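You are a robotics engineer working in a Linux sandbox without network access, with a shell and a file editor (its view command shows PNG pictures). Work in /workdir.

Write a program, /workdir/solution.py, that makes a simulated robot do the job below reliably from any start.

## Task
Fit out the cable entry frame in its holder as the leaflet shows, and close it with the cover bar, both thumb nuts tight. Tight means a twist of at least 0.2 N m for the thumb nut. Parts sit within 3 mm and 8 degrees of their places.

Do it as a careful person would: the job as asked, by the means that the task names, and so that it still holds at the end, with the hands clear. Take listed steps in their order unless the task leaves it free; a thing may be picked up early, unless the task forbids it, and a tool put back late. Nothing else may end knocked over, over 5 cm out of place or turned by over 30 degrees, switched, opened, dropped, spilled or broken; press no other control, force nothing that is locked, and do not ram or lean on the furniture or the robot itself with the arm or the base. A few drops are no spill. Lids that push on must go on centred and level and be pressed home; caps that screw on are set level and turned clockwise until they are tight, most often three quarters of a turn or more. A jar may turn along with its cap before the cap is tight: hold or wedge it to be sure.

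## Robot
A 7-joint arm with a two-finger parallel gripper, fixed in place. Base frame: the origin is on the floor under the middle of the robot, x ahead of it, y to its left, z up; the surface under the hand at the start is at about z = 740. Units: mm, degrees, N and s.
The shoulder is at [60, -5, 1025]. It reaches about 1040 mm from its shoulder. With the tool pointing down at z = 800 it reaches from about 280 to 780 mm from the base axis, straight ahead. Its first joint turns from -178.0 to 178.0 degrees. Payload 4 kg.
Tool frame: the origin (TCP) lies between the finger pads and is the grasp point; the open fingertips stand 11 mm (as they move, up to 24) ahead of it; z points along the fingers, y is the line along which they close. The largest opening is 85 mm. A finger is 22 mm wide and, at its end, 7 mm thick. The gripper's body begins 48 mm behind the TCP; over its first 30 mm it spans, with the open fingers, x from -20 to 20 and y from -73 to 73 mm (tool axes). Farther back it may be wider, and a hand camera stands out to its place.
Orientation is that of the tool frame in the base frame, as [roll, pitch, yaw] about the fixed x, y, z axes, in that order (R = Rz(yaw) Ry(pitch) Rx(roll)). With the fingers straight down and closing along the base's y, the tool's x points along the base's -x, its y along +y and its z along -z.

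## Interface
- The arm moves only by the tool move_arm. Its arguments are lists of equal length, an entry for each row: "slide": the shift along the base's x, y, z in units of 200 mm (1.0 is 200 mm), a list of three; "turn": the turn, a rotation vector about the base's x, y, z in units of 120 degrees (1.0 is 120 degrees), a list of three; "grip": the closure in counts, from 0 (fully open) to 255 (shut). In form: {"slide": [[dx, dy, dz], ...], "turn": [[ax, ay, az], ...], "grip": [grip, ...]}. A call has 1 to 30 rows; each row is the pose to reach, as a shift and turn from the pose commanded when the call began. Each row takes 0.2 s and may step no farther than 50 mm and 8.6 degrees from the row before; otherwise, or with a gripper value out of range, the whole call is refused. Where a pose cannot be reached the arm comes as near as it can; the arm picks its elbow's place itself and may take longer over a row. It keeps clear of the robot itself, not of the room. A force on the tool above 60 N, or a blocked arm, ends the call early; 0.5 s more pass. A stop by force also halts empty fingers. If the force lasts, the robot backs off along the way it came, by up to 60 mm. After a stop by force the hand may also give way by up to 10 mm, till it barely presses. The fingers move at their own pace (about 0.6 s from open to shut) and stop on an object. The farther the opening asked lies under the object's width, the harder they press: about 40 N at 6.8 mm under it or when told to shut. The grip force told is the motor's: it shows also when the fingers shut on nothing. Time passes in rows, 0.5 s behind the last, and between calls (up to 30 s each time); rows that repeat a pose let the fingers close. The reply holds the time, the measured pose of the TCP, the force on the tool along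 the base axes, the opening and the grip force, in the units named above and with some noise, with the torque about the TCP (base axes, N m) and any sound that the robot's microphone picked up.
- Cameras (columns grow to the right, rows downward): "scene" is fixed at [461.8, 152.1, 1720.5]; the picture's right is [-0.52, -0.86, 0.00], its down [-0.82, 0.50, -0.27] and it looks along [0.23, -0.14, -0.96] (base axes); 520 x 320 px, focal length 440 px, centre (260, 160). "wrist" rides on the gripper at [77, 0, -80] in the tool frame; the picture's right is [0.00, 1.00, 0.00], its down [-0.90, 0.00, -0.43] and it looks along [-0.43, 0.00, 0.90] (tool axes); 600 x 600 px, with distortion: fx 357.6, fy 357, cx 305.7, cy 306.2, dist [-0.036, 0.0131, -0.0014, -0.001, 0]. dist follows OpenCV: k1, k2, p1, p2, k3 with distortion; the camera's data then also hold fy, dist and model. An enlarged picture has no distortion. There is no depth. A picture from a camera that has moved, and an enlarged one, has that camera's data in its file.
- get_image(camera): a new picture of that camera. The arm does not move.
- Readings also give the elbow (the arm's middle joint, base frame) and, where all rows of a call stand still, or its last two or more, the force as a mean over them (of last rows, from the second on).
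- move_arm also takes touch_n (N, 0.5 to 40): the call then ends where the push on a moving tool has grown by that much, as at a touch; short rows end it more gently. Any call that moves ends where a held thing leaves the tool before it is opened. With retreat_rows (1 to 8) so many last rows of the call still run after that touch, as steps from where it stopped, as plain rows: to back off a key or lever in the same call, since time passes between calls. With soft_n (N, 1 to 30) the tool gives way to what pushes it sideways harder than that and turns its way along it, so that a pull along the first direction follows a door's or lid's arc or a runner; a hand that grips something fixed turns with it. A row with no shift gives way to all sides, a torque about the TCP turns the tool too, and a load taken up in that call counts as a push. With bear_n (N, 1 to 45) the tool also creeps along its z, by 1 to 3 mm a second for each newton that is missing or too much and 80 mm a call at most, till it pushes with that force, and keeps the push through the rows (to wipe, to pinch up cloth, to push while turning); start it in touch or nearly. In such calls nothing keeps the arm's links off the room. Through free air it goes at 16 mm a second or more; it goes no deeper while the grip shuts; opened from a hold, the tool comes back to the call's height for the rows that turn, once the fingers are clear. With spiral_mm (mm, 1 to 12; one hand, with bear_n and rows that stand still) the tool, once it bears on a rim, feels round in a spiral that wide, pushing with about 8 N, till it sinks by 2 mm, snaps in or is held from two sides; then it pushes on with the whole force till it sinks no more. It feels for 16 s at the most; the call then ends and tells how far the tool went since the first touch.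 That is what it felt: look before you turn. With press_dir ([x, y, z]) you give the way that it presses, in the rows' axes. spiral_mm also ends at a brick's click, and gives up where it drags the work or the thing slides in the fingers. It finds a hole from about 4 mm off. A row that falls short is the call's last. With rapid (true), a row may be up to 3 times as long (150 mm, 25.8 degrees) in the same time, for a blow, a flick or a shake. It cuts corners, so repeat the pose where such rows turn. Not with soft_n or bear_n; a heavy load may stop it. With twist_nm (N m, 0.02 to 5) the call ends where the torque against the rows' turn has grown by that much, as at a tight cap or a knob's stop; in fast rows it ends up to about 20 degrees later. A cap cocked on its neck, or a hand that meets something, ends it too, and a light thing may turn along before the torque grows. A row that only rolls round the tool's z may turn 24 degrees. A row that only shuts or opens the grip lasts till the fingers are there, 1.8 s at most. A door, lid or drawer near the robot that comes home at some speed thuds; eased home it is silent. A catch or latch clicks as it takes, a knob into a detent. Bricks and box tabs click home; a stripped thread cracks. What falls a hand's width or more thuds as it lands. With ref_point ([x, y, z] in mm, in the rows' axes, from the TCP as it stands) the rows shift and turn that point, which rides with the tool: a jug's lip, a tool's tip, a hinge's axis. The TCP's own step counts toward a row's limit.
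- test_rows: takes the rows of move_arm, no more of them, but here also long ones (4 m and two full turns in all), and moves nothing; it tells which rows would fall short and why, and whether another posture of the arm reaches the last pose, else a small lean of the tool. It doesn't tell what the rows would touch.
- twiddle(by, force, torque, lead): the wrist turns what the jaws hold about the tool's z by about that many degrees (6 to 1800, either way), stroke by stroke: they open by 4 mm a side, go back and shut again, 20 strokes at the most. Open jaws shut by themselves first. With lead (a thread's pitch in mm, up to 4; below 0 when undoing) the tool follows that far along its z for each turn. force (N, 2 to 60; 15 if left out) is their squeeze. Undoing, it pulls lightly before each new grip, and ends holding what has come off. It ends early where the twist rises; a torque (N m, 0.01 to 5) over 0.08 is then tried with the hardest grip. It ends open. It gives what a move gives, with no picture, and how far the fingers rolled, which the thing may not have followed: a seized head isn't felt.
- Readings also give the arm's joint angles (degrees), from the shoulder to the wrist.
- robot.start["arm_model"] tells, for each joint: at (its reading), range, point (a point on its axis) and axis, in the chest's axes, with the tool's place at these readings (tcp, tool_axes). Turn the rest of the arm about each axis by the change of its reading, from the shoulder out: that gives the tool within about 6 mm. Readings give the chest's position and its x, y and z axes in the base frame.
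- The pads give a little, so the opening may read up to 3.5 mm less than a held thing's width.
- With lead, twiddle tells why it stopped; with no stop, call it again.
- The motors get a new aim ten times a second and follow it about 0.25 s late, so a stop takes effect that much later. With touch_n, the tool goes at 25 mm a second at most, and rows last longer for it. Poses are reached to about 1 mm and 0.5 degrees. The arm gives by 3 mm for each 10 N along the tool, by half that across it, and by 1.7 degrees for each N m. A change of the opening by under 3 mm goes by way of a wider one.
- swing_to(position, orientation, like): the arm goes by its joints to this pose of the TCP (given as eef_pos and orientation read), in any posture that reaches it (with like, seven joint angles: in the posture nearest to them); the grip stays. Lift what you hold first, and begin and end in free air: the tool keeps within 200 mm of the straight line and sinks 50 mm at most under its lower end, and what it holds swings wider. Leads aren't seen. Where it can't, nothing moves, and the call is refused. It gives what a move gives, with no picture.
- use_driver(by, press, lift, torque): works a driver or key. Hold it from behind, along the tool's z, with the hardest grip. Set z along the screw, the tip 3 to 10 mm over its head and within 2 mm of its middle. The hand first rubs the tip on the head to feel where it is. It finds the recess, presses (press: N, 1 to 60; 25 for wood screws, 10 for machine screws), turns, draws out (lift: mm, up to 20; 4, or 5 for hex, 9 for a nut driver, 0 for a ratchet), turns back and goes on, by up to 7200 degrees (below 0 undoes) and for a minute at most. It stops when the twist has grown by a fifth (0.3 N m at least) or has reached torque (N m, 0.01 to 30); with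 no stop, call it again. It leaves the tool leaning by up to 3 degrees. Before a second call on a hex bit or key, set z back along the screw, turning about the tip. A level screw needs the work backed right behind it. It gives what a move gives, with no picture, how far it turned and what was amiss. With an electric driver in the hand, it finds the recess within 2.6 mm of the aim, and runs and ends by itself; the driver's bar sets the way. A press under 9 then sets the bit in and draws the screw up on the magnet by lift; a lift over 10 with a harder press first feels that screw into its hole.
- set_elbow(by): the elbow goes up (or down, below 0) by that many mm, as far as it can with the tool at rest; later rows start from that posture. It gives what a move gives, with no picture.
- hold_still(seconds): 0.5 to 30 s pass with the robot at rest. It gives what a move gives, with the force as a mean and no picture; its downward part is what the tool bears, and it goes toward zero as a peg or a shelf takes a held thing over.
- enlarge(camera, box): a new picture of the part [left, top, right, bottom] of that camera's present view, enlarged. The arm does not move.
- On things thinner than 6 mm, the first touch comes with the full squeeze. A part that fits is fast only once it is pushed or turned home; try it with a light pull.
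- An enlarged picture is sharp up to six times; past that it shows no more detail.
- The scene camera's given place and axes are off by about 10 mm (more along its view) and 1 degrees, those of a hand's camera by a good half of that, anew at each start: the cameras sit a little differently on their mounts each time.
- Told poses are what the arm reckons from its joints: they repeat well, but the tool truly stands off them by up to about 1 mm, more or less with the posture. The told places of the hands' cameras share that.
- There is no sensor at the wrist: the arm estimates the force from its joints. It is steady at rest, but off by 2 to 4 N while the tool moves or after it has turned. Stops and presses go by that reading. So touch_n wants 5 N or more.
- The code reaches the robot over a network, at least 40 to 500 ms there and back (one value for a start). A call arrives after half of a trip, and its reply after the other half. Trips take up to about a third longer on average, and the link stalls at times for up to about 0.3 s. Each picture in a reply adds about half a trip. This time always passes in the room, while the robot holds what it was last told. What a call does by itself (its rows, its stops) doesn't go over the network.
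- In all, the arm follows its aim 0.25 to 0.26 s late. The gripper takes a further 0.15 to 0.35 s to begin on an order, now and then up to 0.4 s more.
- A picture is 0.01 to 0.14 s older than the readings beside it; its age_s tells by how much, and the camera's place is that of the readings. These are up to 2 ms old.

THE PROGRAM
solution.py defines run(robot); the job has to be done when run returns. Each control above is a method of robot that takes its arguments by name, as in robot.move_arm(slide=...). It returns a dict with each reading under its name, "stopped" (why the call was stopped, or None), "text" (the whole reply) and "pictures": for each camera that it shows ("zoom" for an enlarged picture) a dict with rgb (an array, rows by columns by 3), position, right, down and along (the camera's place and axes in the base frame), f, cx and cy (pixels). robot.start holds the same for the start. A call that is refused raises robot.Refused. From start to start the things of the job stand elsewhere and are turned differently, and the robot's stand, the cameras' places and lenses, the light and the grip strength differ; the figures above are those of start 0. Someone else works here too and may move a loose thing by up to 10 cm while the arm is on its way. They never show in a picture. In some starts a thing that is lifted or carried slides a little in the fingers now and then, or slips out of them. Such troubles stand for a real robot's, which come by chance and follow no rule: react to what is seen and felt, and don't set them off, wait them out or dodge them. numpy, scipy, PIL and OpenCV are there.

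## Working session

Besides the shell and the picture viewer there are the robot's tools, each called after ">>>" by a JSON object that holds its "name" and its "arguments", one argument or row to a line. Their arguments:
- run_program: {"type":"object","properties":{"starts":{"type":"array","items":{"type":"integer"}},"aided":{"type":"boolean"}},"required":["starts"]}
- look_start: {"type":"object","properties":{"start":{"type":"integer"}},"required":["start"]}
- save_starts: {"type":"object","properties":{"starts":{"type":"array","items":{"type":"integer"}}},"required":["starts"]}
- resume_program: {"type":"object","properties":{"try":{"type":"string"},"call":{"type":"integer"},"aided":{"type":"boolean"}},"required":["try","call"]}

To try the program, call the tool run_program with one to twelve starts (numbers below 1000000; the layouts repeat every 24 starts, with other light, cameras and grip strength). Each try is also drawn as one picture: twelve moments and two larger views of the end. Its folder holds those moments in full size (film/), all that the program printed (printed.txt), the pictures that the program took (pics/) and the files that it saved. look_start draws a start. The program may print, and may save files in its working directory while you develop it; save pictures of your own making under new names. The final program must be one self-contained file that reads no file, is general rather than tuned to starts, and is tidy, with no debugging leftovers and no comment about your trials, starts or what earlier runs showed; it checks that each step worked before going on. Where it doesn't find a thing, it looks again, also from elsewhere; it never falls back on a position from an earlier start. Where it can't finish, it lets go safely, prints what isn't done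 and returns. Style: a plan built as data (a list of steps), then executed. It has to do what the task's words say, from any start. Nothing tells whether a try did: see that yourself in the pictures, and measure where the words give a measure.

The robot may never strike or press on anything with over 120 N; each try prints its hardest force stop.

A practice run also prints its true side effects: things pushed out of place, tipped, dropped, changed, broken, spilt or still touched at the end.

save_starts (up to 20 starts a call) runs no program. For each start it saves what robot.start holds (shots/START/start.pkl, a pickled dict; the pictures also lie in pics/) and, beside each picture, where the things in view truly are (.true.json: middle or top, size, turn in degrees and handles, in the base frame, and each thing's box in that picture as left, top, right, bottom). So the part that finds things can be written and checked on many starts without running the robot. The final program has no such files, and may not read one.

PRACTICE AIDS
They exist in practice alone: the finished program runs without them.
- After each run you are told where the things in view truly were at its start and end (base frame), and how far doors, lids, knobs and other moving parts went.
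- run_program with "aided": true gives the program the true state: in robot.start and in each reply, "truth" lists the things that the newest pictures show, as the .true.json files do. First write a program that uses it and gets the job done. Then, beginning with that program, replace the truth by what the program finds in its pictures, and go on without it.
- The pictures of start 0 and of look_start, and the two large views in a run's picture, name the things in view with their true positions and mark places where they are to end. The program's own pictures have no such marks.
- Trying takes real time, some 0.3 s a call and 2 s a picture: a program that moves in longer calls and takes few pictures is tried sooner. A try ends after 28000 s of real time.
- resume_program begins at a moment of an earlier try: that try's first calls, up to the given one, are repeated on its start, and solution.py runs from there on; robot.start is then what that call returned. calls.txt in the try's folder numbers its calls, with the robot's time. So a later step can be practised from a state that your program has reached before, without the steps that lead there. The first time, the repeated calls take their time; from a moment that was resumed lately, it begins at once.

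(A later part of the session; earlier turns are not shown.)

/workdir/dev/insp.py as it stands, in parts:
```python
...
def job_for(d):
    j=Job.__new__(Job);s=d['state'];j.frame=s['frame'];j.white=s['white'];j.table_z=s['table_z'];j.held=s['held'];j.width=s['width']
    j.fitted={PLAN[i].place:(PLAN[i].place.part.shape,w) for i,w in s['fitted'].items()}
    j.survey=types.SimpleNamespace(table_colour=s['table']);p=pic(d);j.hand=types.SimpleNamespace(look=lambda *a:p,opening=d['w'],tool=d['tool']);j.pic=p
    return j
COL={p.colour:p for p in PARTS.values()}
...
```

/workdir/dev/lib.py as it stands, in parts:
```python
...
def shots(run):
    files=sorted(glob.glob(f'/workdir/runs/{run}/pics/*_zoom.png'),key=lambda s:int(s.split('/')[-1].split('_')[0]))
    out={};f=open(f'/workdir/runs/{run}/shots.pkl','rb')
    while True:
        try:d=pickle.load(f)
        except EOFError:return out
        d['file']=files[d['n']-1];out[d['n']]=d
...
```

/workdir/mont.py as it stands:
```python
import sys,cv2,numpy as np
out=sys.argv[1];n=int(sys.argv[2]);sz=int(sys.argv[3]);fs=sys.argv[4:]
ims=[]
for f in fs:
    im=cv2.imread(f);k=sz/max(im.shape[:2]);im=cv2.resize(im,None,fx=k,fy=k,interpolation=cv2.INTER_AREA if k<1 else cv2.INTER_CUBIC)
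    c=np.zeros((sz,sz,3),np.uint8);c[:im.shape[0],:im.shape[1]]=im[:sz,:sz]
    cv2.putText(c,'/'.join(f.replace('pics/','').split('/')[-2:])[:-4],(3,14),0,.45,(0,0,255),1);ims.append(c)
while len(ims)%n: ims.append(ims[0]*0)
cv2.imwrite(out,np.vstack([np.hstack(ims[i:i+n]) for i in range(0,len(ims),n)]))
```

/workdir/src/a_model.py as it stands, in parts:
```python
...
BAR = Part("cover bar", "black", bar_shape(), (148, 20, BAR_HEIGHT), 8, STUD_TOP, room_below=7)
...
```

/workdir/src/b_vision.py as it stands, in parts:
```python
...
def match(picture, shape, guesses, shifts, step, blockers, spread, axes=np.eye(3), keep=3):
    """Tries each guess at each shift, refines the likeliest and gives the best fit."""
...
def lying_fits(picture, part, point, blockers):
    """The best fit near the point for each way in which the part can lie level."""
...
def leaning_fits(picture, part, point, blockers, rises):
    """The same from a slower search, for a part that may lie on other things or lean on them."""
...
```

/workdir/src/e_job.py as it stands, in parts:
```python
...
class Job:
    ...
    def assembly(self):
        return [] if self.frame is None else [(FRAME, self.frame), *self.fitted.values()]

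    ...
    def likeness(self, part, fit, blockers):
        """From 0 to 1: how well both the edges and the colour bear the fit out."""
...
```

```bash
cd /workdir && cat src/e_job.py
```

```text
# ---------------------------------------------------------------- the job

TRAVEL = 150  # the TCP's height over the table on its way
VIEWPOINTS = ((585, 50), (430, 0), (520, 290), (520, -240))  # from where the table is searched
FRAME_VIEWS = ((0, 25), (45, -10), (90, 0), (140, -20))       # turn and pitch; the last shows the seats
NUDGES = ((0, 0), (0, 0), (0.7, 0), (-0.7, 0), (0, 1), (0, -1), (1.4, 0), (-1.4, 0))
TIGHT, THREAD_LEAD = 0.2, 1.0
NUT_GRIP = 3.5  # how far the fingertips reach past a nut's middle as they turn it


class Job:
    """What is known of the table, and the things that can be done on it."""

    def __init__(self, robot):
        self.hand = Hand(robot)
        self.table_z, self.white = 740.0, np.full(3, 255.0)
        self.frame = self.survey = None
        self.fitted = {}   # shapes and poses of the parts that are in, by their places
        self.begun = set()  # places that a part has been brought to
        self.held = None   # the pose of the part in the fingers, in the tool's frame
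        self.width = 0.0   # of that part
        self.grasp = None  # the one that the hand is about to take
        self.failed_grasps = []

    # ---- seeing

    def assembly(self):
        return [] if self.frame is None else [(FRAME, self.frame), *self.fitted.values()]

    def surveys(self):
        for x, y in VIEWPOINTS:
            self.hand.go_aloft(pose((x, y, self.table_z + 380), attitude(-180, 16)))
            self.survey = Survey(self.hand.look(), self.table_z, self.white, self.assembly())
            yield self.survey

    def face(self, point, turn, pitch):
        """Brings the point before the camera, clear of the fingers."""
        axes = attitude(easy_heading(point) + turn, pitch)
        self.hand.go(pose(point - 130 * axes[:, 2], axes), FULLY_OPEN)

    def likeness(self, part, fit, blockers):
        """From 0 to 1: how well both the edges and the colour bear the fit out."""
        points = apply(fit.where, part.shape.filling)
        points = points[fit.picture.shows(points, blockers)]
        if len(points) < 10:
            return 0.0
        mask = colour_masks(fit.picture, self.white, self.survey.table_colour)[part.colour]
        return fit.support * min(1, 3 * fit.picture.look_up(mask, points).mean())

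    def find_frame(self, _):
        """Finds the frame, and with it the camera's true pose on the hand and the look of white."""
        hand = self.hand
        for survey in self.surveys():
            top = survey.picture
            pads = find_pads(top, hand.opening)
            if pads.support < 0.8:
                continue
            hand.mount = inv(pads.where) @ top.camera
            for pixel in survey.blobs("black", (148, 25))[:4]:
                foot = top.at_height(pixel, self.table_z + 40) - 40 * Z
                picture = hand.look(foot + 40 * Z, 125)
                fit = match(picture, FRAME, [pose(foot, rot(yaw * Z)) for yaw in range(0, 360, 4)],
                            lattice(span(24, 3), span(24, 3), [0]), 3, [picture.gripper], [8, 8, 5, 1, 1, 5], keep=6)
                if fit.support > 0.5 and self.measure_frame(fit, pads):
                    return
        raise Setback("the frame is not to be seen")

    def measure_frame(self, fit, pads):
        hand, fits = self.hand, []
        for view in FRAME_VIEWS:
            middle = apply(fit.where, 45 * Z)
            self.face(middle, *view)
            picture = hand.look(middle, 125)
            fit = match(picture, FRAME, [fit.where, moved(fit.where, turn=180 * Z)],
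                        lattice(span(12, 2), span(12, 2), span(9, 3)), 2, [picture.gripper], [5] * 3 + [2] * 3)
            if fit.support < 0.5:
                return False
            fits.append(fit)
        mount, frame = calibrate(hand.mount, [pads], fits)
        if any(np.median(np.abs(fit.misses(frame, fit.picture.tool @ mount))) > 0.8 for fit in fits):
            return False
        hand.mount, self.frame, self.table_z = mount, frame, frame[2, 3]
        label = apply(fit.where, lattice(span(30, 1), span(4.5, 1.5) - 30, [8.3]))
        self.white = np.percentile(picture.look_up(picture.smooth, label), 70, axis=0)
        return True

    def inspect(self, part, point):
        """The pose of such a part at about that point, or None."""
        picture = self.hand.look(point, 1.3 * part.radius + 14)
        blockers = [picture.gripper] + self.assembly()

        def best(fits):
            return max(((self.likeness(part, fit, blockers), fit.where) for fit in fits), key=lambda pair: pair[0])

        level_score, level = best(lying_fits(picture, part, point, blockers))
        if level_score < 0.78:
            rises = self.table_z + np.arange(10, 100, 16) - point[2]
            score, leaning = best(leaning_fits(picture, part, point, blockers, rises))
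            if score > max(0.55, level_score + 0.06):
                return leaning
        return level if level_score > 0.5 else None

    def sightings(self, part):
        """Points at which the part may be: first away from the frame, then on it."""
        alike = [thing for place, thing in self.fitted.items() if part in (place.part, BAR)]
        alike += [(BARE_FRAME, self.frame)] * (part is BAR)
        for survey in self.surveys():
            tried = []
            for known in (self.assembly(), alike):
                for pixel in survey.blobs(part.colour, part.size, known)[:3]:
                    if all(norm(pixel - other) > 4 for other in tried):
                        tried.append(pixel)
                        yield survey.picture.at_height(pixel, self.table_z + 18)

    def find(self, part):
        for point in self.sightings(part):
            where = self.inspect(part, point)
            if where is not None:
                return where
        raise Setback(f"the {part.name} is not to be seen")

    def measure_held(self, part):
        """Looks how the part sits in the fingers."""
        self.check_hold(part)
        picture = self.hand.look(apply(self.hand.tool, self.held[:3, 3]), 1.15 * part.radius + 12)
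        excess = self.hand.opening - self.width
        guess, axes = picture.tool @ squared(part, self.held, excess), picture.tool[:3, :3]
        blockers = [picture.gripper] + self.assembly()
        spread = [3, 0.3, 3, 0.1 if excess < 0.6 else 5, 5, 0.3]
        fit = refine(picture, part.shape, guess, blockers, spread, axes, reach=1)
        slides = lattice(span(12, 0.75), [0], span(21, 0.75) + 9) @ axes.T
        for tilts in ([0], span(24, 100 / part.radius)):  # it may have slid, or turned as well
            guesses = [moved(guess, turn=tilt * axes[:, 1]) for tilt in tilts]
            other = match(picture, part.shape, guesses, slides, 1, blockers, spread, axes, keep=5)
            if other.score > fit.score + 0.03:
                fit = other
        if fit.support < 0.55:
            raise Setback(f"the {part.name} can't be made out in the fingers")
        self.held = inv(picture.tool) @ fit.where

    def frame_from_here(self, part):
        """The frame's pose as the camera sees it now, so that its errors and the part's cancel."""
        picture = self.hand.look(apply(self.frame, 45 * Z), 125)
        blockers = [picture.gripper, (part.shape, picture.tool @ self.held), *self.fitted.values()]
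        fit = refine(picture, FRAME, self.frame, blockers, [1, 1, 0.1, 0.02, 0.02, 0.3], reach=1.5)
        return fit.where if fit.support > 0.45 else self.frame

    def height_in_guides(self, place, where):
        """How far over its seat a part at this pose stands; None if it isn't in its guides."""
        off = inv(self.frame @ place.seat) @ where
        square = off[2, 2] if place.part.round else np.abs(off.diagonal()).min()
        inside = norm(off[:2, 3]) < 4 and -4 < off[2, 3] < place.part.mouth - place.foot - 2
        return off[2, 3] if inside and square > np.cos(np.radians(8)) else None

    def height_over(self, place):
        """Looks how far over its seat the part stands; None if it isn't there."""
        part, seat = place.part, self.frame @ place.seat
        shifts = lattice(span(2, 1), span(2, 1), np.arange(-1, part.mouth - place.foot - 2))
        for view in (FRAME_VIEWS[-1], FRAME_VIEWS[0]):
            self.face(seat[:3, 3], *view)
            picture = self.hand.look(seat[:3, 3], part.radius + 25)
            blockers = [picture.gripper] + self.assembly()
            fit = match(picture, part.shape, [seat], shifts, 1, blockers, [1, 1, 3, 2, 2, 1])
            likeness, height = self.likeness(part, fit, blockers), self.height_in_guides(place, fit.where)
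            if likeness < 0.1 or (likeness > 0.7 and height is not None):
                break
        return height if likeness > 0.55 else None

    def crowding(self, points, part):
        """How far these points of the hand reach into things other than the part."""
        clearance = min(shape.distance(apply(inv(where), points)) for shape, where in self.assembly())
        placed = [place.part for place in self.fitted]
        loose = [other for other in (GREY, BLUE, GREEN, RED) if other not in placed + [part]]
        return max(0, 2 - clearance) + 0.2 * self.survey.overlap(points, loose)

    def dislike(self, axes):
        """A cost for grasping with these axes: for turning the hand, and for repeating what has failed."""
        cost = 0.03 * abs(wrapped(angles(axes)[0] - bearing(self.frame[:3, 0])))
        if self.grasp:
            cost += min(10, 0.3 * norm(rotvec(axes.T @ self.grasp.tool[:3, :3])))
        for failed in self.failed_grasps:
            _, across, along = (axes.T @ failed.tool[:3, :3]).diagonal()
            cost += (16 + 4 * across) * (across * along) ** 4
        return cost

    # ---- handling

    def holding(self):
        return self.held is not None and -3 < self.hand.opening - self.width < 4

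    def check_hold(self, part):
        if not self.holding():
            raise Setback(f"the {part.name} is not in the fingers")

    def rise(self):
        """Goes straight up out of whatever is near, then to the height for travelling."""
        hand, level = self.hand, self.table_z + TRAVEL
        if hand.aim[2, 3] < level - 40:
            hand.move(moved(hand.aim, 25 * Z), pace=10)
        if hand.aim[2, 3] < level - 5:
            hand.move(at_level(hand.aim, level), pace=25)

    def carry(self, part, tool):
        """Takes the held part to over that pose of the tool, high enough to pass the studs."""
        hand = self.hand
        hang = hand.aim[2, 3] - apply(hand.aim @ self.held, part.shape.points)[:, 2].min()
        level = self.table_z + max(TRAVEL, STUD_TOP + 12 + hang)
        if hand.aim[2, 3] < level - 5:
            hand.move(at_level(hand.aim, level), pace=20)
        arrived = hand.move(at_level(tool, level), pace=20)
        self.check_hold(part)
        if not arrived:
            raise Setback(f"the arm was stopped on its way with the {part.name}")

    def release(self):
        self.held = None
        self.hand.set_opening(max(self.width, self.hand.opening) + FINGER_ROOM)
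        self.hand.move(self.hand.aim @ pose(-30 * Z), pace=10)
        self.rise()

    def hover_over(self, part, where):
        """Chooses a grasp and brings the open hand close. Gives the part's pose as seen from there."""
        hand, self.grasp = self.hand, None
        for _ in range(5):
            self.grasp = choose_grasp(part, where, self.table_z, self.crowding, self.dislike)
            hover = self.grasp.tool @ pose(-60 * Z)
            off = inv(hover) @ hand.tool
            if norm(off[:3, 3]) < 15 and norm(rotvec(off[:3, :3])) < 20:
                return where
            self.rise()
            hand.go(at_level(hover, self.table_z + TRAVEL), self.grasp.width + 30)
            hand.go(hover, pace=20)
            where = self.inspect(part, where[:3, 3])
            if where is None:
                break
        self.failed_grasps.append(self.grasp)
        raise Setback(f"the {part.name} is no longer where it was")

    def pick(self, part, where):
        where = self.hover_over(part, where)
        hand, grasp = self.hand, self.grasp
        self.failed_grasps.append(grasp)
        hand.go(grasp.tool @ pose(-45 * Z), grasp.width + FINGER_ROOM)
        if hand.feel(grasp.tool, force=10) > 4:
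            raise Setback(f"the fingers met something on their way to the {part.name}")
        hand.set_opening(0)
        self.held, self.width = squared(part, inv(hand.tool) @ where, hand.opening - grasp.width), grasp.width
        self.check_hold(part)
        self.failed_grasps.clear()
        self.rise()
        self.measure_held(part)

    def free_spot(self, part):
        """A bare spot of the table, handy for the arm."""
        spots = lattice(np.arange(450, 620, 10), span(300, 10), [self.table_z])
        room = self.survey.value_at(self.survey.free_around, spots)
        room = np.minimum(room, [FRAME.distance(spot[None]) for spot in apply(inv(self.frame), spots)])
        return spots[(room.clip(max=part.radius + 70) - 0.05 * norm(spots - self.hand.tool[:3, 3], axis=1)).argmax()]

    def set_down(self, part):
        """Puts the held part on the table, as nearly upright as the hand can lean."""
        hand, spot = self.hand, self.free_spot(part)
        pitch, roll = righting(part, self.held)
        options = []
        for turn in span(150, 30):
            tool = pose(spot, attitude(easy_heading(spot) + turn, np.clip(pitch, *PITCHES), np.clip(roll, -40, 40)))
            points = apply(tool @ self.held, part.shape.points)
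            tool = moved(tool, spot - (*points[:, :2].mean(0), points[:, 2].min()))
            crowding = self.crowding(apply(tool, hand_points(self.width + FINGER_ROOM)), part)
            options.append((20 * crowding + abs(stretch(tool) - 520) / 10, turn, tool))
        tool = min(options)[2]
        self.rise()
        self.carry(part, tool)
        hand.go(moved(tool, 45 * Z), pace=20)
        hand.feel(moved(tool, -5 * Z))
        self.release()

    def let_go(self, part):
        """Empties the hand safely and takes it clear."""
        if self.holding():
            self.set_down(part)
        elif self.held is not None:
            self.release()
        self.rise()

    def line_up(self, place, nudge):
        """Brings the held part just over its guides. Gives the pose of its seat."""
        hand, part = self.hand, place.part
        above = pose((part.mouth - place.foot + 5) * Z)
        seat = self.frame @ place.seat
        for _ in range(4):
            self.measure_held(part)
            if not goes_in(part, self.held):
                raise Setback(f"the {part.name} has turned in the fingers")
            held = facing(part, self.held)
            off = inv(seat @ above) @ hand.tool @ held
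            if norm(off[:3, 3]) < 5:
                seat = self.frame_from_here(part) @ place.seat @ pose((*nudge, 0))
            hand.feel(seat @ above @ inv(held), force=10)
            if norm(off[:3, 3]) < 2 and angle(off[:3, 2], Z) < 2:
                break
        return seat

    def put_in(self, place):
        """Lowers the held part down its guides and lets it go."""
        hand, part = self.hand, place.part
        if not goes_in(part, self.held):
            raise Setback(f"the {part.name} needs another grasp")
        self.begun.add(place)
        self.carry(part, self.frame @ place.seat @ inv(facing(part, self.held)))
        for nudge in NUDGES:
            seat = self.line_up(place, nudge)
            start = hand.aim
            hand.feel(moved(seat, -1.5 * Z) @ inv(facing(part, self.held)))
            self.check_hold(part)
            if part.caught < 10:  # a slide in the fingers could pass for that much
                self.measure_held(part)
            foot = place.foot + (inv(seat) @ hand.tool @ self.held)[2, 3]
            if foot < part.mouth - part.caught:
                self.release()
                return
            hand.move(start, pace=5)
        raise Setback(f"the {part.name} doesn't go in")

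    def around(self, place, height, depth):
        """The tool's pose with the fingers so deep around a part that stands so high in its guides."""
        return self.frame @ place.seat @ pose((height - depth + fingertip(place.part.size[1])) * Z, DOWN)

    def reach_for(self, place, height, depth):
        hand, tool = self.hand, self.around(place, height, depth)
        hand.go(at_level(tool, self.table_z + TRAVEL), place.part.size[1] + FINGER_ROOM)
        if hand.feel(tool, force=10) > 3:
            raise Setback(f"the fingers met something on their way to the {place.part.name}")

    def press_home(self, place, height):
        self.reach_for(place, height, place.part.grip_depth)
        self.hand.set_opening(0)
        self.hand.feel(moved(self.hand.aim, -(height + 5) * Z), force=20)
        self.release()

    # ---- steps

    def insert(self, place):
        """Sees to it that the part is in. Gives how far over its seat it stands."""
        part = place.part
        self.fitted.pop(place, None)
        height = self.height_over(place) if place in self.begun else None
        if height is None:
            where = self.find(part)
            if self.height_in_guides(place, where) is None:  # pulling it out would lift the frame
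                self.pick(part, where)
                self.put_in(place)
            height = self.height_over(place)
        if height is not None and height > part.proud:
            self.press_home(place, height)
            height = self.height_over(place)
        if height is None or height > part.proud:
            raise Setback(f"the {part.name} is not in its seat")
        self.fitted[place] = (part.shape, moved(self.frame @ place.seat, height * part.round * Z))
        return height

    def tighten(self, place):
        hand, height = self.hand, self.insert(place)
        self.reach_for(place, height, NUT_GRIP)
        stopped = False
        while height > (1.2 if stopped else 0.3):
            hand.raise_elbow()
            rolled, stopped = hand.spin(min(900, 360 * height / THREAD_LEAD), 1.25 * TIGHT, THREAD_LEAD)
            height -= THREAD_LEAD * max(rolled, 90) / 360
            hand.go(self.around(place, height, NUT_GRIP))
        for _ in range(3):
            tight = hand.wring(TIGHT)
            hand.go(self.around(place, height, NUT_GRIP))
            if tight:
                break
        self.rise()
        if self.insert(place) > 2 or not tight:
            raise Setback("the thumb nut is not tight on the bar")

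    def carry_out(self, step):
        """Tries the step until it has worked. Tells whether it has."""
        troubles = (Setback, self.hand.robot.Refused)
        for _ in range(step.attempts):
            try:
                step.action(self, step.place)
                return True
            except troubles as trouble:
                print(f"{step.name}: {trouble}")
            for _ in range(3):
                with suppress(*troubles):
                    self.let_go(step.place and step.place.part)
                    break
        return False


# ---------------------------------------------------------------- the plan

@dataclass(frozen=True)
class Place:
    """Where a part belongs: how far along the frame, and the height of its foot."""
    part: Part
    x: float
    foot: float

    @property
    def seat(self):
        return pose((self.x, 0, self.foot + self.part.size[2] / 2))


@dataclass(frozen=True)
class Step:
    name: str
    action: Callable
    place: Place = None
    attempts: int = 12
    needed: bool = True  # by the steps that follow


FIRST_NUT, SECOND_NUT = (Place(NUT, side * STUD_X, RIM + BAR_HEIGHT) for side in SIDES)
PLAN = [
    Step("find the frame", Job.find_frame, attempts=3),
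    Step("fit the grey grommet", Job.insert, Place(GREY, -39.2, FLOOR)),
    Step("fit the green grommet", Job.insert, Place(GREEN, -4.05, FLOOR)),
    Step("fit the red grommet", Job.insert, Place(RED, -4.05, FLOOR + GREEN.size[2])),
    Step("fit the blue grommet", Job.insert, Place(BLUE, 31.1, FLOOR)),
    Step("fit the cover bar", Job.insert, Place(BAR, 0, RIM)),
    Step("put on the first thumb nut", Job.insert, FIRST_NUT),
    Step("tighten the first thumb nut", Job.tighten, FIRST_NUT, attempts=3, needed=False),
    Step("put on the second thumb nut", Job.insert, SECOND_NUT),
    Step("tighten the second thumb nut", Job.tighten, SECOND_NUT, attempts=3, needed=False),
]


def run(robot):
    job, undone = Job(robot), []
    for step in PLAN:
        if any(earlier.needed for earlier in undone) or not job.carry_out(step):
            undone.append(step)
    if undone:
        print("Not done:", "; ".join(step.name for step in undone))
    else:
        print("The frame is fitted out and closed, and both thumb nuts are tight.")
```

```bash
cd /workdir && cat src/z_dev.py; cat dev/drops.py; cat dev/insp.py; cat dev/seat.py; cat rep.py; cat sub.py; ls; ls runs | tail -30 2>/dev/null
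```

```text
# ================= practice hooks
import pickle as _pk, time as _tm
np.set_printoptions(precision=1, suppress=True, linewidth=200)
_S = dict(n=0, truth={}, log=None, k=0, calls=0, cache={})
def _log(*a):
    if _S['log'] is None: _S['log'] = open('log.txt', 'w')
    print(*a, file=_S['log'], flush=True)
def _truth(name):
    return [(t['centre'], t['yaw'], t['tilt']) for t in _S['truth'].get(name, [])]
class _Robot:
    def __init__(s, r): s.r = r; s.start = r.start; s.Refused = r.Refused; s.start = r.start if 'wrist' in r.start['pictures'] else dict(r.hold_still(seconds=.5), pictures=r.get_image(camera='wrist')['pictures'])
    def __getattr__(s, n):
        f = getattr(s.r, n)
        def g(**k):
            _S['calls'] += 1
            r = f(**k)
            if r.get('truth') and n == 'enlarge':
                _S['truth'] = {}
                for t in r['truth']: _S['truth'].setdefault(t['name'], []).append(t)
            if n == 'enlarge': _S['n'] += 1
            if 'eef_pos' in r:
                _S['gf'] = max(_S.get('gf', 0), r['gripper_force'])
                ex = [l[:75] for l in r['text'].split('\n') if l.split(':')[0] not in ('time','eef_pos','orientation','ft_force','torque','grip_width','gripper_force','joint angles','elbow','chest position','chest axes','mean force',"joints allow a turn about the tool's z of")]
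                ax = Rotation.from_euler('xyz', r['orientation'], degrees=True).as_matrix()
                _log('  #%d' % _S['calls'], n[:4], k.get('touch_n', ''), 't', r['time'], r['eef_pos'], angles(ax), 'F', np.array(r.get('mean force', r['ft_force'])), 'Tz', r['torque'][2], 'w', r['grip_width'], 'j3/7', int(r['joint angles'][2]), int(r['joint angles'][6]), *ex)
            return r
        return g
def _draw(fit, shape, bl, tag):
    p = fit.picture; size = 400
    im = cv2.resize(np.uint8(p.rgb[..., ::-1]), (size, size), interpolation=cv2.INTER_AREA)
    P, _, _ = p.outline(shape, fit.where, bl)
    for u in p.project(apply(fit.where, P))[::2]: cv2.circle(im, tuple(int(v) for v in np.rint(((u + .5) * size / 600 - .5) * 8)), 5, (255, 0, 255), -1, cv2.LINE_AA, 3)
    _S['k'] += 1
    cv2.imwrite('f%03d_%s.jpg' % (_S['k'], tag), im)
    return _S['k']
_look = Hand.look
def _look2(s, *a):
    p = _look(s, *a); p.n = _S['n']; _S['pic'] = p
    with open('shots.pkl', 'ab') as f: _pk.dump(dict(n=p.n, call=_S['calls'], f=p.f, cx=p.centre[0], cy=p.centre[1], tool=p.tool, mount=s.mount, w=s.opening, truth=_S['truth'], args=a, state=_state(_S['job'])), f)
    return p
Hand.look = _look2
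def _state(j):
    idx = lambda pl: [st.place for st in PLAN].index(pl)
    return dict(frame=j.frame, white=j.white, table_z=j.table_z, held=j.held, width=j.width, table=j.survey and j.survey.table_colour, fitted={idx(k): v[1] for k, v in j.fitted.items()}, step=_S.get('step'))
_lik = Job.likeness
def _show(s, part, fit, bl, v, who):
    k = _draw(fit, part.shape, bl, who[:7] + '_' + part.colour); w = fit.where
    _log('FIT f%03d p%d' % (k, fit.picture.n), who, part.colour, 'sup %.2f lik %.2f' % (fit.support, v), w[:3, 3], 'yaw %.1f tilt %.1f' % (wrapped(bearing(w[:3, 0]), -90, 180), angle(w[:3, 2], Z)), _truth(part.name))
def _lik2(s, part, fit, bl):
    import sys
    v = _lik(s, part, fit, bl); who = sys._getframe(1).f_code.co_name
    if who == 'height_over': _show(s, part, fit, bl, v, who)
    else: _S.setdefault('cands', []).append((v, fit, bl))
    return v
Job.likeness = _lik2
_insp = Job.inspect
def _insp2(s, part, *a):
    _S['cands'] = []; t = _tm.process_time(); r = _insp(s, part, *a); c = _S['cands']
    v, fit, bl = max(c, key=lambda e: e[0] + 10 * (e[1].where is r))
    _show(s, part, fit, bl, v, 'inspect' + ('' if r is not None else '-NONE') + ('-wide%d(level %.2f)' % (_tm.process_time() - t, max(e[0] for e in c[:len(part.rests)])) if len(c) > len(part.rests) else ''))
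    return r
Job.inspect = _insp2
_match = match
def match(picture, shape, guesses, shifts, step, blockers, *a, **k):
    f = _match(picture, shape, guesses, shifts, step, blockers, *a, **k)
    if shape is FRAME or not blockers:
        _log('FIT f%03d' % _draw(f, shape, blockers, 'frame'), 'frame' if shape is FRAME else 'pads', 'sup %.2f' % f.support, f.where[:3, 3], round(bearing(f.where[:3, 0]), 1))
    return f
def _wrap(name, show):
    f = getattr(Job, name)
    def g(s, *a, **k):
        r = f(s, *a, **k); _log(name.upper(), show(s, r, *a)); return r
    setattr(Job, name, g)
_wrap('measure_frame', lambda s, r, *a: r and '%s %.2f mount %s white %s' % (s.frame[:3, 3], bearing(s.frame[:3, 0]), s.hand.mount[:3, 3], s.white))
_wrap('frame_from_here', lambda s, r, *a: '%s %.2f' % ((inv(s.frame) @ r)[:3, 3].round(2).tolist(), bearing((inv(s.frame) @ r)[:3, 0])))
_wrap('height_over', lambda s, r, pl: '%s %s' % (pl.part.colour, r if r is None else round(r, 1)))
_wrap('line_up', lambda s, r, pl, n: '%s %s' % (pl.part.colour, n))
_mh = Job.measure_held
def _mh2(s, part):
    _mh(s, part); p = _S['pic']; bl = [p.gripper] + s.assembly(); w = p.tool @ s.held
    fit = refine(p, part.shape, w, bl, [1e-3] * 6, reach=.5); h = facing(part, s.held)
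    _log('FIT f%03d p%d' % (_draw(fit, part.shape, bl, 'held_' + part.colour), p.n), 'held', part.colour, 'sup %.2f lik %.2f' % (fit.support, fit.support), w[:3, 3], 'held', h[:3, 3], rotvec(h[:3, :3] @ DOWN), _truth(part.name))
Job.measure_held = _mh2
_wr = Hand.wring
def _wr2(s, *a):
    r = _wr(s, *a); _log('WRING %.2f grip %.0f' % (r, _S.get('gf', 0))); return r
Hand.wring = _wr2
_co = Job.carry_out
def _co2(s, step):
    _S['job'] = s; _S['step'] = PLAN.index(step); _log('STEP', step.name, 'cpu %.0f' % _tm.process_time()); return _co(s, step)
Job.carry_out = _co2
_si = Setback.__init__
def _si2(s, m): _log('SETBACK', m); _si(s, m)
Setback.__init__ = _si2
_run = run
def run(robot): _run(_Robot(robot))


# practice only: the fingers let the part go at a random row of some carries
_D = dict(left=None, was=False, rng=None, count={})
_ga = _Robot.__getattr__
def _ga2(s, n):
    g = _ga(s, n)
    if n != 'move_arm': return g
    def h(**k):
        if _D['rng'] is None: _D['rng'] = np.random.default_rng(int(s.r.start['pictures']['wrist']['rgb'].sum()) if 'wrist' in s.r.start['pictures'] else 1)
        rng = _D['rng']; holding = _S['job'].holding()
        if holding and not _D['was']:
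            st = _S['step']; _D['left'] = int(rng.integers(3, 26)) if rng.random() < RATE.get(st, .5) and not _D['count'].get(st) else None; _D['count'][st] = 1
        _D['was'] = holding
        if holding and _D['left'] is not None and 'touch_n' not in k:
            m = len(k['grip'])
            if _D['left'] < m:
                c = min(m, _D["left"] + 2); w = int(255 * (1 - (_S['job'].width + 12) / 85))
                g(slide=k['slide'][:c], turn=k['turn'][:c], grip=[255] * _D['left'] + [w] * (c - _D['left'])); _D['left'] = None
                r = g(slide=[[0, 0, 0]], turn=[[0, 0, 0]], grip=[255]); _log('DROP', r['eef_pos'])
                return dict(r, stopped='slip')
            _D['left'] -= m
        return g(**k)
    return h
_Robot.__getattr__ = _ga2
RATE = {1: .7, 2: .7, 3: .7, 4: .7, 5: .8, 6: .8, 8: .8}
# offline: re-run inspect on recorded pictures
exec(open('/workdir/dev/lib.py').read())
import re,types
def job_for(d):
    j=Job.__new__(Job);s=d['state'];j.frame=s['frame'];j.white=s['white'];j.table_z=s['table_z'];j.held=s['held'];j.width=s['width']
    j.fitted={PLAN[i].place:(PLAN[i].place.part.shape,w) for i,w in s['fitted'].items()}
    j.survey=types.SimpleNamespace(table_colour=s['table']);p=pic(d);j.hand=types.SimpleNamespace(look=lambda *a:p,opening=d['w'],tool=d['tool']);j.pic=p
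    return j
COL={p.colour:p for p in PARTS.values()}
if __name__=='__main__':
    ims=[]
    for spec in sys.argv[1:]:
        run,*only=spec.split(':');S=shots(run)
        for l in open(f'/workdir/runs/{run}/log.txt'):
            m=re.match(r'FIT f\d+ p(\d+) inspect\S*(?: [\d.]+\))? (\w+) sup \S+ lik (\S+)',l)
            if not m or (only and m[1] not in only and m[2] not in only): continue
            d=S[int(m[1])];j=job_for(d);part=COL[m[2]];t=time.time();w=j.inspect(part,d['args'][0]);t=time.time()-t
            bl=[j.pic.gripper]+j.assembly();T=d['truth'].get(part.name,[])
            if w is None: print(run,m[1],m[2],'old',m[3],'None %.1fs'%t,[(x['centre'],x['tilt']) for x in T]);ims.append(draw(Fit(j.pic,pose((0,0,0))),part.shape,bl));continue
            f=refine(j.pic,part.shape,w,bl,[1e-3]*6,reach=.5);ims.append(draw(f,part.shape,bl))
            x=min(T,key=lambda x:norm(w[:3,3]-x['centre'])) if T else dict(centre=0,tilt=None)
            print(run,m[1],m[2],'old',m[3],'new %.2f'%j.likeness(part,f,bl),'%.1fs'%t,w[:3,3]-x['centre'],'tilt %.0f'%angle(w[:3,2],Z),x['tilt'])
    sheet(ims[:16],4)
__name__='x'
exec(open('/workdir/dev/insp.py').read())
for run in sys.argv[1:]:
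    S=shots(run);o=[];o2=[]
    for l in open(f'/workdir/runs/{run}/log.txt'):
        m=re.match(r'FIT f\d+ p(\d+) (height_over|held) (\w+) sup \S+ lik (\S+)',l)
        if not m: continue
        d=S[int(m[1])];j=job_for(d);pl=PLAN[d['state']['step']].place;j.face=lambda*a:None
        if m[2]=='held':
            h0=j.held
            try:
                j.measure_held(pl.part);w=j.pic.tool@j.held;x=min(d['truth'][pl.part.name],key=lambda x:norm(w[:3,3]-x['centre']))
                o2.append('%s:%.1f/%.0f'%(m[1],norm(w[:3,3]-x['centre']),wrapped(angle(w[:3,2],Z),0,180).__abs__()-abs(wrapped(x['tilt'],0,180))))
            except Setback as e:o2.append(m[1]+':FAIL')
            continue
        L=[];j.likeness=lambda *a:(L.append(Job.likeness(j,*a)),L[-1])[1]
        h=j.height_over(pl);o.append('%s %s>%.2f %s|'%(m[3],m[4],L[0],h if h is None else round(h,1)))
    print(run,*o);print('   held',*o2)
import sys,glob,re,os
for d in sorted(glob.glob(f'/workdir/runs/{sys.argv[1]}_start*'),key=lambda s:int(s.split('start')[1])):
    if not os.path.exists(d+'/log.txt'): continue
    L=open(d+'/log.txt').read().split('\n'); print('==',d.split('/')[-1])
    step=''
    for i,l in enumerate(L):
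        if l.startswith('STEP'): step=l[5:].split(' cpu')[0]
        if l.startswith('SETBACK'):
            prev=[x for x in L[:i] if x.startswith('  #')][-1]
            nxt=[x for x in L[i:] if x.startswith('FIT')]
            m=re.match(r'\s*(#\d+).*?(\[.*?\]).* w (\S+) j3/7 \S+ \S+(.*)',prev)
            print('  ',l[8:],'|',m[1],m[2],m[3],m[4][:50],'| then',nxt[0][nxt[0].find('[(['):] if nxt and '[([' in nxt[0] else '')
        if l.startswith('LINE_UP') and '(0, 0)' not in l: print('  ',l)
def sub(f,a,b,n=1):
    f={'a':'a_model','b':'b_vision','c':'c_hand','d':'d_grasp','e':'e_job','z':'z_dev'}[f]; f='/workdir/src/'+f+'.py'
    s=open(f).read(); assert s.count(a)>=1 and (n==0 or s.count(a)==n),(f,s.count(a),a); open(f,'w').write(s.replace(a,b))

def between(f,a,b,new):
    f='/workdir/src/'+{'a':'a_model','b':'b_vision','c':'c_hand','d':'d_grasp','e':'e_job','z':'z_dev'}[f]+'.py'
    s=open(f).read(); i=s.index(a); j=s.index(b,i) if b else len(s); open(f,'w').write(s[:i]+new+s[j:])
base.py
dev
dy.py
mk.sh
mont.py
pics
rep.py
runs
shots
solution.py
src
src_v1
start0
sub.py
survey.py
tw.py
tz.py
012_start0
013_start0
014_start0
015_start0
016_start1
016_start10
016_start11
016_start12
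016_start2
016_start3
016_start4
016_start5
016_start6
016_start7
016_start8
016_start9
017_start3
018_start5
019_start13
019_start14
019_start15
019_start16
020_start15
021_start15
022_start17
022_start18
022_start19
022_start20
022_start21
022_start22
```

View /workdir/start0/pics/000_scene.png

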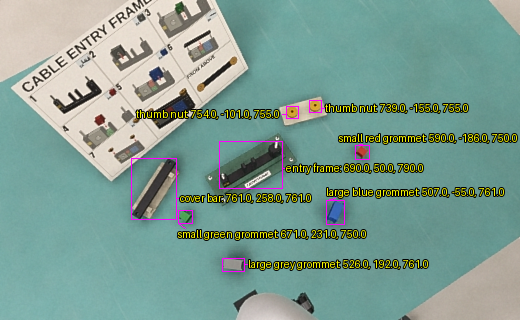

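```bash
cd /workdir && cat dev/lib.py; nproc; ls shots; grep -h "inspect" runs/022_start*/log.txt | wc -l; grep  "inspect" runs/022_start22/log.txt | cut -c1-230
```

```text
import pickle,glob,time,sys
exec(''.join(open(f).read() for f in sorted(glob.glob('/workdir/src/[a-e]_*.py'))))
np.set_printoptions(precision=2,suppress=True,linewidth=170)
def draw(fit,shape,bl=(),size=400):
    p=fit.picture;im=cv2.resize(np.uint8(p.rgb[...,::-1]),(size,size),interpolation=cv2.INTER_AREA)
    P,_,_=p.outline(shape,fit.where,bl)
    for u in p.project(apply(fit.where,P)):cv2.circle(im,tuple(np.int32(np.rint(((u+.5)*size/600-.5)*8))),6,(255,0,255),-1,cv2.LINE_AA,3)
    cv2.putText(im,'%.2f'%fit.support,(3,14),0,.5,(0,0,255),1)
    return im
def sheet(ims,n,f='/workdir/pics/m1.png'):
    ims=list(ims)
    while len(ims)%n:ims.append(ims[0]*0)
    cv2.imwrite(f,np.vstack([np.hstack(ims[i:i+n]) for i in range(0,len(ims),n)]))
def told(d): return pose(d['position'],Rotation.from_matrix(np.c_[d['right'],d['down'],d['along']]).as_matrix())
M0=pose([77,0,-81],rot(-25.47*Y)@rot(90*Z))
def loadp(f,mount):
    d=pickle.load(open(f,'rb'));p=Picture(d,pose(d['p'],told(d)[:3,:3]@M0[:3,:3].T),mount,d['w']);p.d=d;return p
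PARTS={p.name:p for p in(GREY,BLUE,GREEN,RED,BAR,NUT)}
def shots(run):
    files=sorted(glob.glob(f'/workdir/runs/{run}/pics/*_zoom.png'),key=lambda s:int(s.split('/')[-1].split('_')[0]))
    out={};f=open(f'/workdir/runs/{run}/shots.pkl','rb')
    while True:
        try:d=pickle.load(f)
        except EOFError:return out
        d['file']=files[d['n']-1];out[d['n']]=d
def pic(d,mount=None):
    return Picture(dict(d,rgb=cv2.imread(d['file'])[...,::-1]),d['tool'],d['mount'] if mount is None else mount,d['w'])
2
0
1
10
11
12
13
14
15
16
17
18
19
2
20
21
22
23
3
4
5
6
7
8
9
179
FIT f009 p9 inspect grey sup 0.86 lik 0.86 [566.5 116.6 760.6] yaw -116.3 tilt 0.3 [([567.0, 117.0, 761.0], -116.0, 0)]
FIT f010 p10 inspect grey sup 0.94 lik 0.94 [567.  116.9 761.8] yaw -116.6 tilt 0.2 [([567.0, 117.0, 761.0], -116.0, 0)]
FIT f014 p15 inspect green sup 0.90 lik 0.90 [704.1 231.2 748.7] yaw -115.0 tilt 0.0 [([704.0, 230.0, 750.0], -115.0, 0)]
FIT f015 p16 inspect-NONE-wide23(level 0.00) green sup 0.01 lik 0.00 [710.8 227.1 759. ] yaw -97.8 tilt 0.0 [([729.0, 297.0, 750.0], -140.0, 0)]
FIT f016 p18 inspect green sup 0.96 lik 0.96 [729.1 297.  750.7] yaw -139.7 tilt 0.1 [([729.0, 297.0, 750.0], -140.0, 0)]
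FIT f017 p19 inspect green sup 0.96 lik 0.96 [729.2 296.9 751. ] yaw -140.1 tilt 0.4 [([729.0, 297.0, 750.0], -140.0, 0)]
FIT f020 p23 inspect green sup 0.95 lik 0.95 [710.4 187.2 750.4] yaw -120.6 tilt 0.1 [([711.0, 187.0, 750.0], -121.0, 0)]
FIT f021 p24 inspect green sup 0.94 lik 0.94 [710.7 187.2 750.8] yaw -121.1 tilt 0.4 [([711.0, 187.0, 750.0], -121.0, 0)]
FIT f026 p31 inspect red sup 0.92 lik 0.92 [589.1 -96.1 750.2] yaw -99.8 tilt 0.5 [([589.0, -96.0, 750.0], -100.0, 0)]
FIT f027 p32 inspect red sup 0.91 lik 0.91 [589.3 -95.2 750.9] yaw -100.0 tilt 0.5 [([589.0, -96.0, 750.0], -100.0, 0)]
FIT f030 p36 inspect red sup 0.81 lik 0.81 [639.2  81.7 744.7] yaw -122.8 tilt 90.3 [([636.0, 83.0, 754.0], 57.0, 26)]
FIT f031 p37 inspect-wide23(level 0.39) red sup 0.75 lik 0.75 [587.8 109.8 794.2] yaw -0.0 tilt 104.9 [([636.0, 83.0, 754.0], 57.0, 26)]
FIT f033 p40 inspect red sup 0.78 lik 0.78 [631.8  86.9 749.5] yaw -122.3 tilt 1.6 [([636.0, 83.0, 754.0], 57.0, 26)]
FIT f034 p41 inspect-wide22(level 0.76) red sup 0.99 lik 0.99 [636.4  83.5 754.1] yaw -123.1 tilt 26.4 [([636.0, 83.0, 754.0], 57.0, 26)]
FIT f035 p42 inspect-wide22(level 0.44) red sup 0.93 lik 0.93 [636.2  83.7 754.5] yaw -123.3 tilt 26.3 [([636.0, 83.0, 754.0], 57.0, 26)]
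FIT f037 p45 inspect-wide22(level 0.73) red sup 0.73 lik 0.73 [629.8  86.2 770.9] yaw -32.7 tilt 89.2 [([636.0, 83.0, 754.0], 57.0, 29)]
FIT f038 p46 inspect-wide24(level 0.20) red sup 0.62 lik 0.62 [640.9  82.1 757.1] yaw -124.3 tilt 57.4 [([636.0, 83.0, 754.0], 57.0, 29)]
FIT f039 p47 inspect-wide24(level 0.72) red sup 0.72 lik 0.72 [629.5  86.7 761.3] yaw -28.8 tilt 89.8 [([636.0, 83.0, 754.0], 57.0, 29)]
FIT f040 p48 inspect-wide23(level 0.57) red sup 0.57 lik 0.57 [639.6  80.4 758.5] yaw -29.4 tilt 90.0 [([636.0, 83.0, 754.0], 57.0, 29)]
FIT f042 p51 inspect-wide21(level 0.73) red sup 0.94 lik 0.94 [640.   99.5 756.1] yaw -138.2 tilt 25.2 [([640.0, 99.0, 756.0], 42.0, 25)]
FIT f043 p52 inspect-wide24(level 0.50) red sup 0.93 lik 0.93 [641.9 101.3 755.4] yaw -46.4 tilt 65.8 [([640.0, 99.0, 756.0], 42.0, 25)]
FIT f044 p53 inspect-wide24(level 0.53) red sup 0.87 lik 0.87 [640.   99.9 756.9] yaw -138.4 tilt 25.4 [([640.0, 99.0, 756.0], 42.0, 25)]
FIT f046 p56 inspect-wide21(level 0.77) red sup 1.00 lik 1.00 [639.3  98.6 755.2] yaw -136.2 tilt 24.9 [([640.0, 98.0, 756.0], 44.0, 25)]
FIT f047 p57 inspect-wide22(level 0.49) red sup 0.90 lik 0.90 [644.7  93.4 747.4] yaw -46.9 tilt 89.0 [([640.0, 98.0, 756.0], 44.0, 25)]
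FIT f048 p58 inspect-wide23(level 0.46) red sup 0.85 lik 0.85 [641.9  99.8 754.8] yaw -43.2 tilt 66.3 [([640.0, 98.0, 756.0], 44.0, 25)]
FIT f049 p59 inspect-wide21(level 0.53) red sup 0.96 lik 0.96 [639.2  99.2 756.6] yaw -136.3 tilt 25.5 [([640.0, 98.0, 756.0], 44.0, 25)]
```

```bash
cd /workdir && python3 mont.py pics/m2.png 4 400 $(ls -d shots/*/pics/*scene.png | head -24) && python3 -c "
from PIL import Image; print(Image.open('pics/m2.png').size)"
```

```text
(1600, 2400)
```

View /workdir/pics/m2.png

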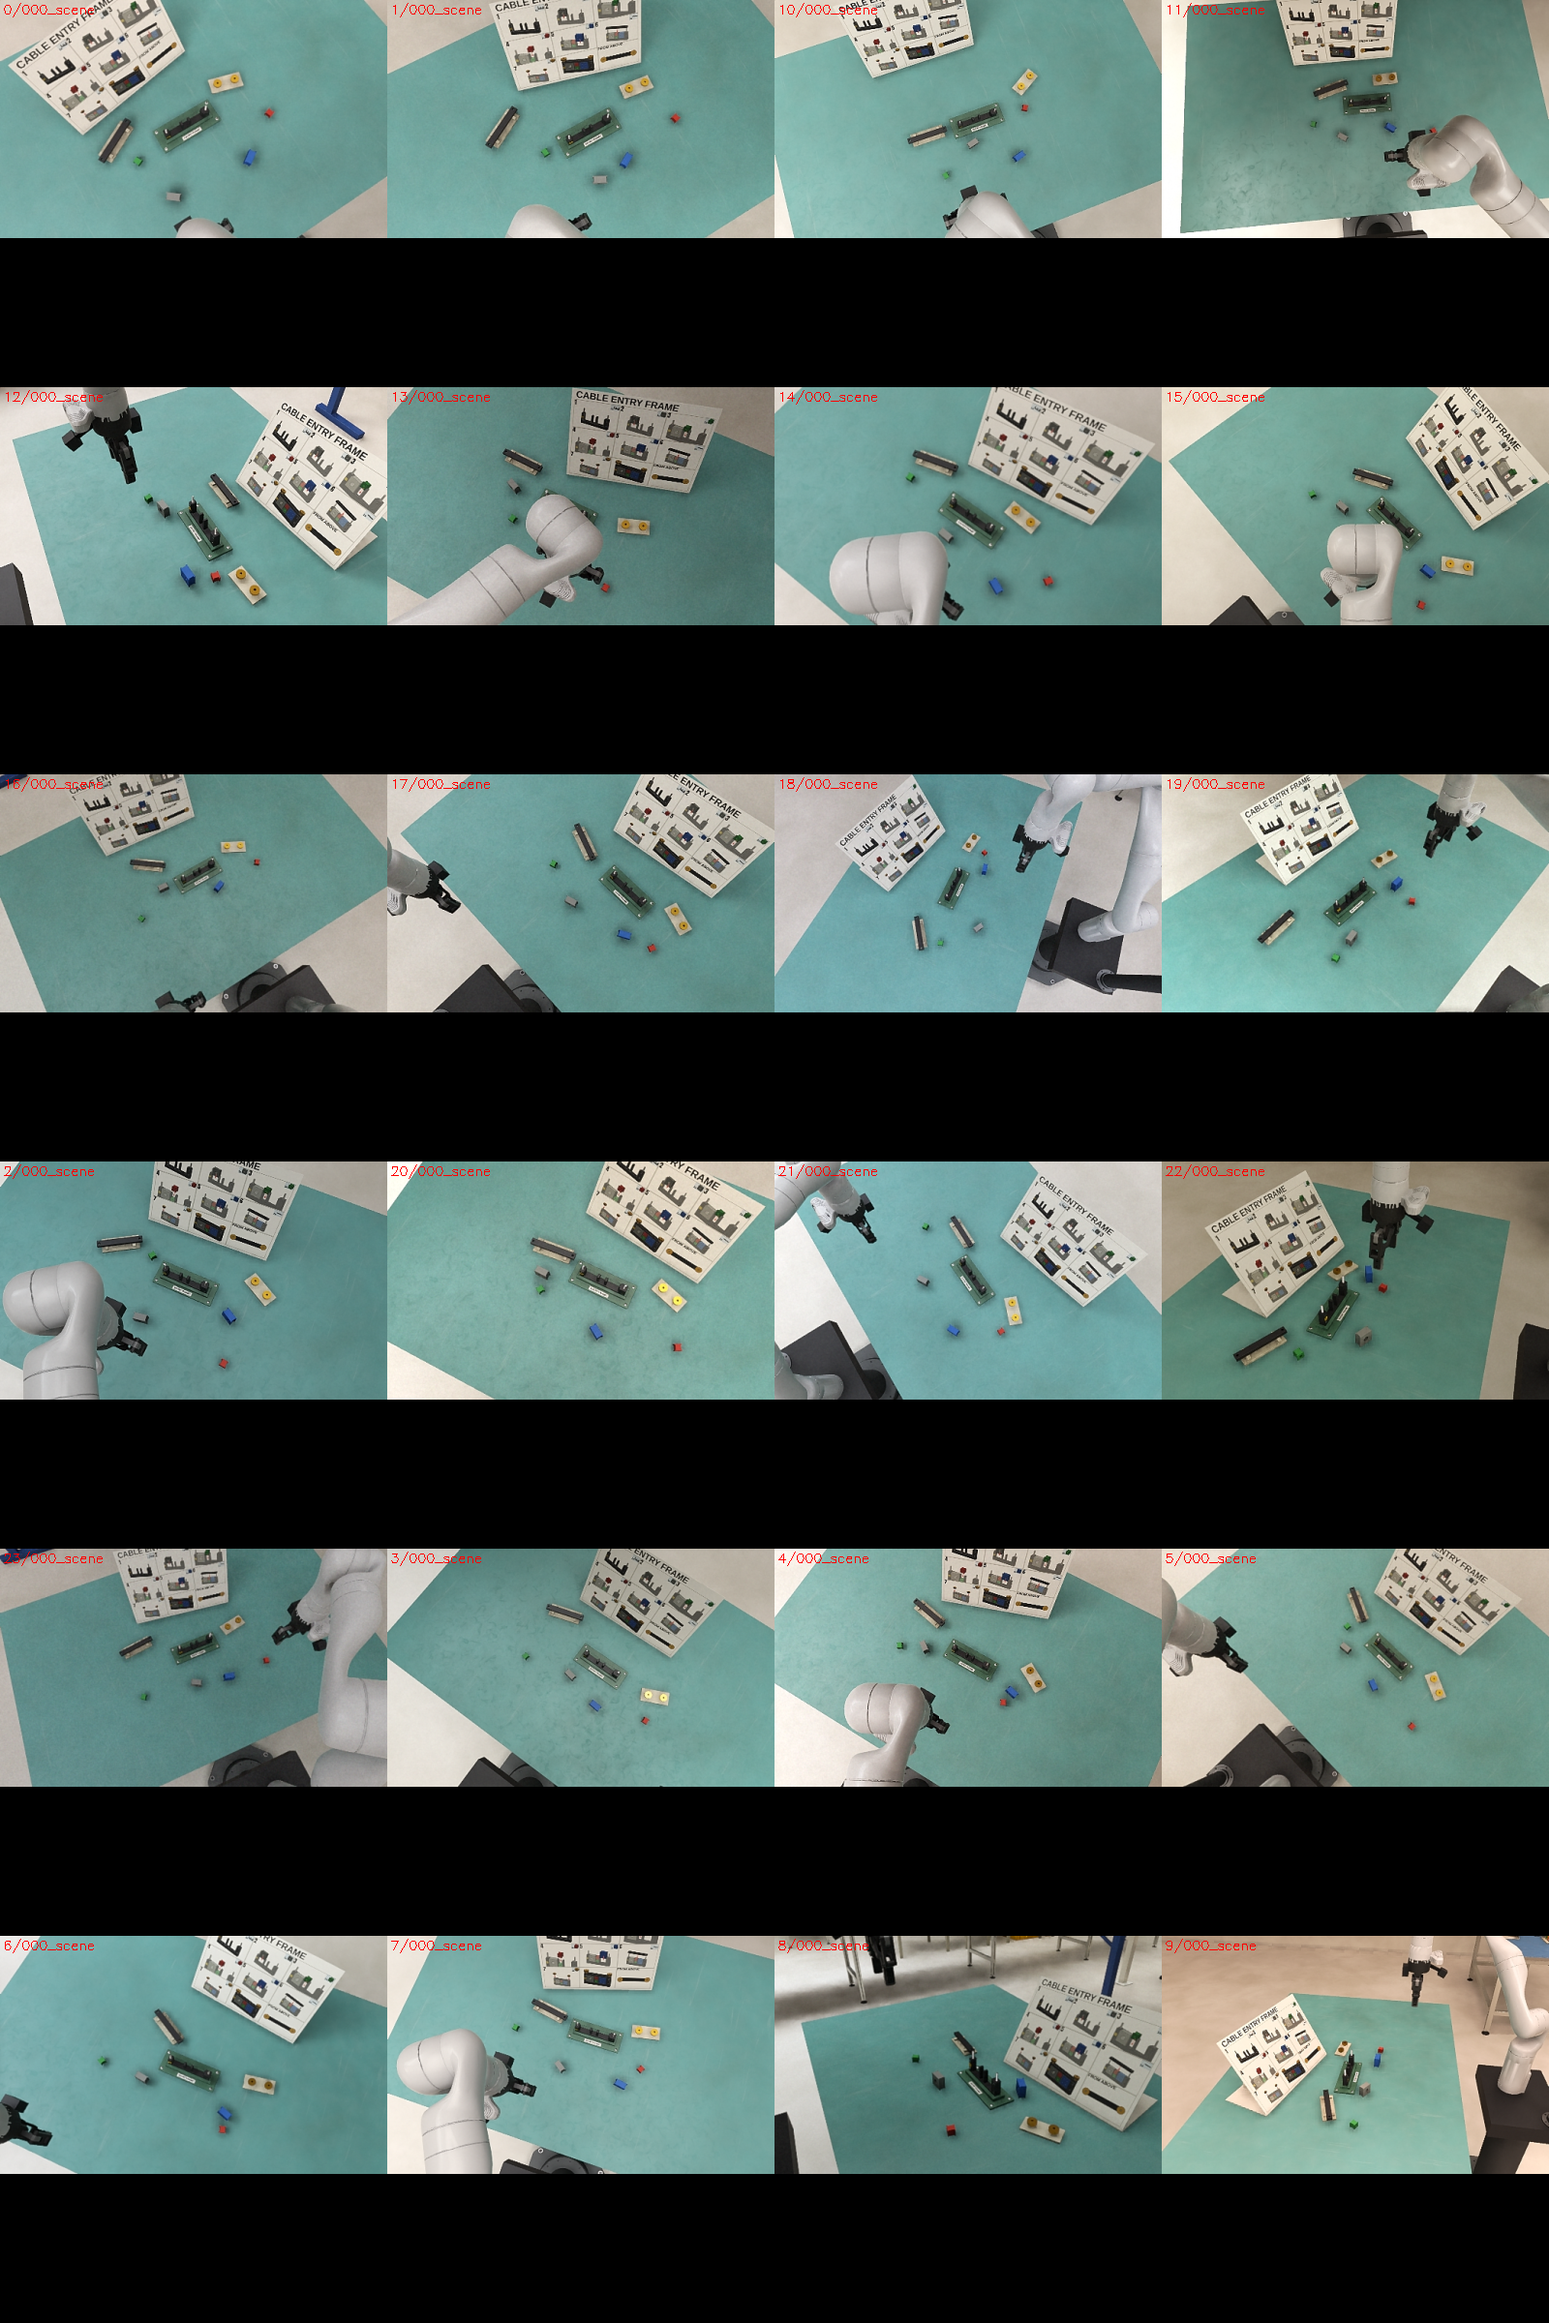

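```bash
cd /workdir && cat > dev/cands.py <<'EOF'
__name__='x'
exec(open('/workdir/dev/insp.py').read())
cv2.setNumThreads(1)
out=[]
for run in sys.argv[2:]:
    S=shots(run)
    for l in open(f'/workdir/runs/{run}/log.txt'):
        m=re.match(r'FIT f\d+ p(\d+) inspect\S*(?: [\d.]+\))? (\w+) sup \S+ lik (\S+)',l)
        if not m: continue
        d=S[int(m[1])];j=job_for(d);part=COL[m[2]];p=j.pic;bl=[p.gripper]+j.assembly();pt=d['args'][0]
        fits=[(0,f) for f in lying_fits(p,part,pt,bl)]
        best=max(j.likeness(part,f,bl) for _,f in fits)
        if 0.05<best<0.87 and part is not BAR:
            fits+=[(1,f) for f in leaning_fits(p,part,pt,bl,j.table_z+np.arange(10,100,16)-pt[2])]
        out.append((run,int(m[1]),m[2],[(k,f.where,f.support,f.score) for k,f in fits]))
        pickle.dump(out,open(f'/workdir/dev/cands{sys.argv[1]}.pkl','wb'))
EOF
export OMP_NUM_THREADS=1 OPENBLAS_NUM_THREADS=1
(python3 dev/cands.py 0 022_start22 022_start19 022_start17 019_start13 019_start14 > /tmp/c0.log 2>&1 &) ; (python3 dev/cands.py 1 022_start18 022_start20 022_start21 019_start15 019_start16 > /tmp/c1.log 2>&1 &) ; sleep 560; cat /tmp/c?.log; pgrep -f cands.py
```

```text
4623
4625
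```

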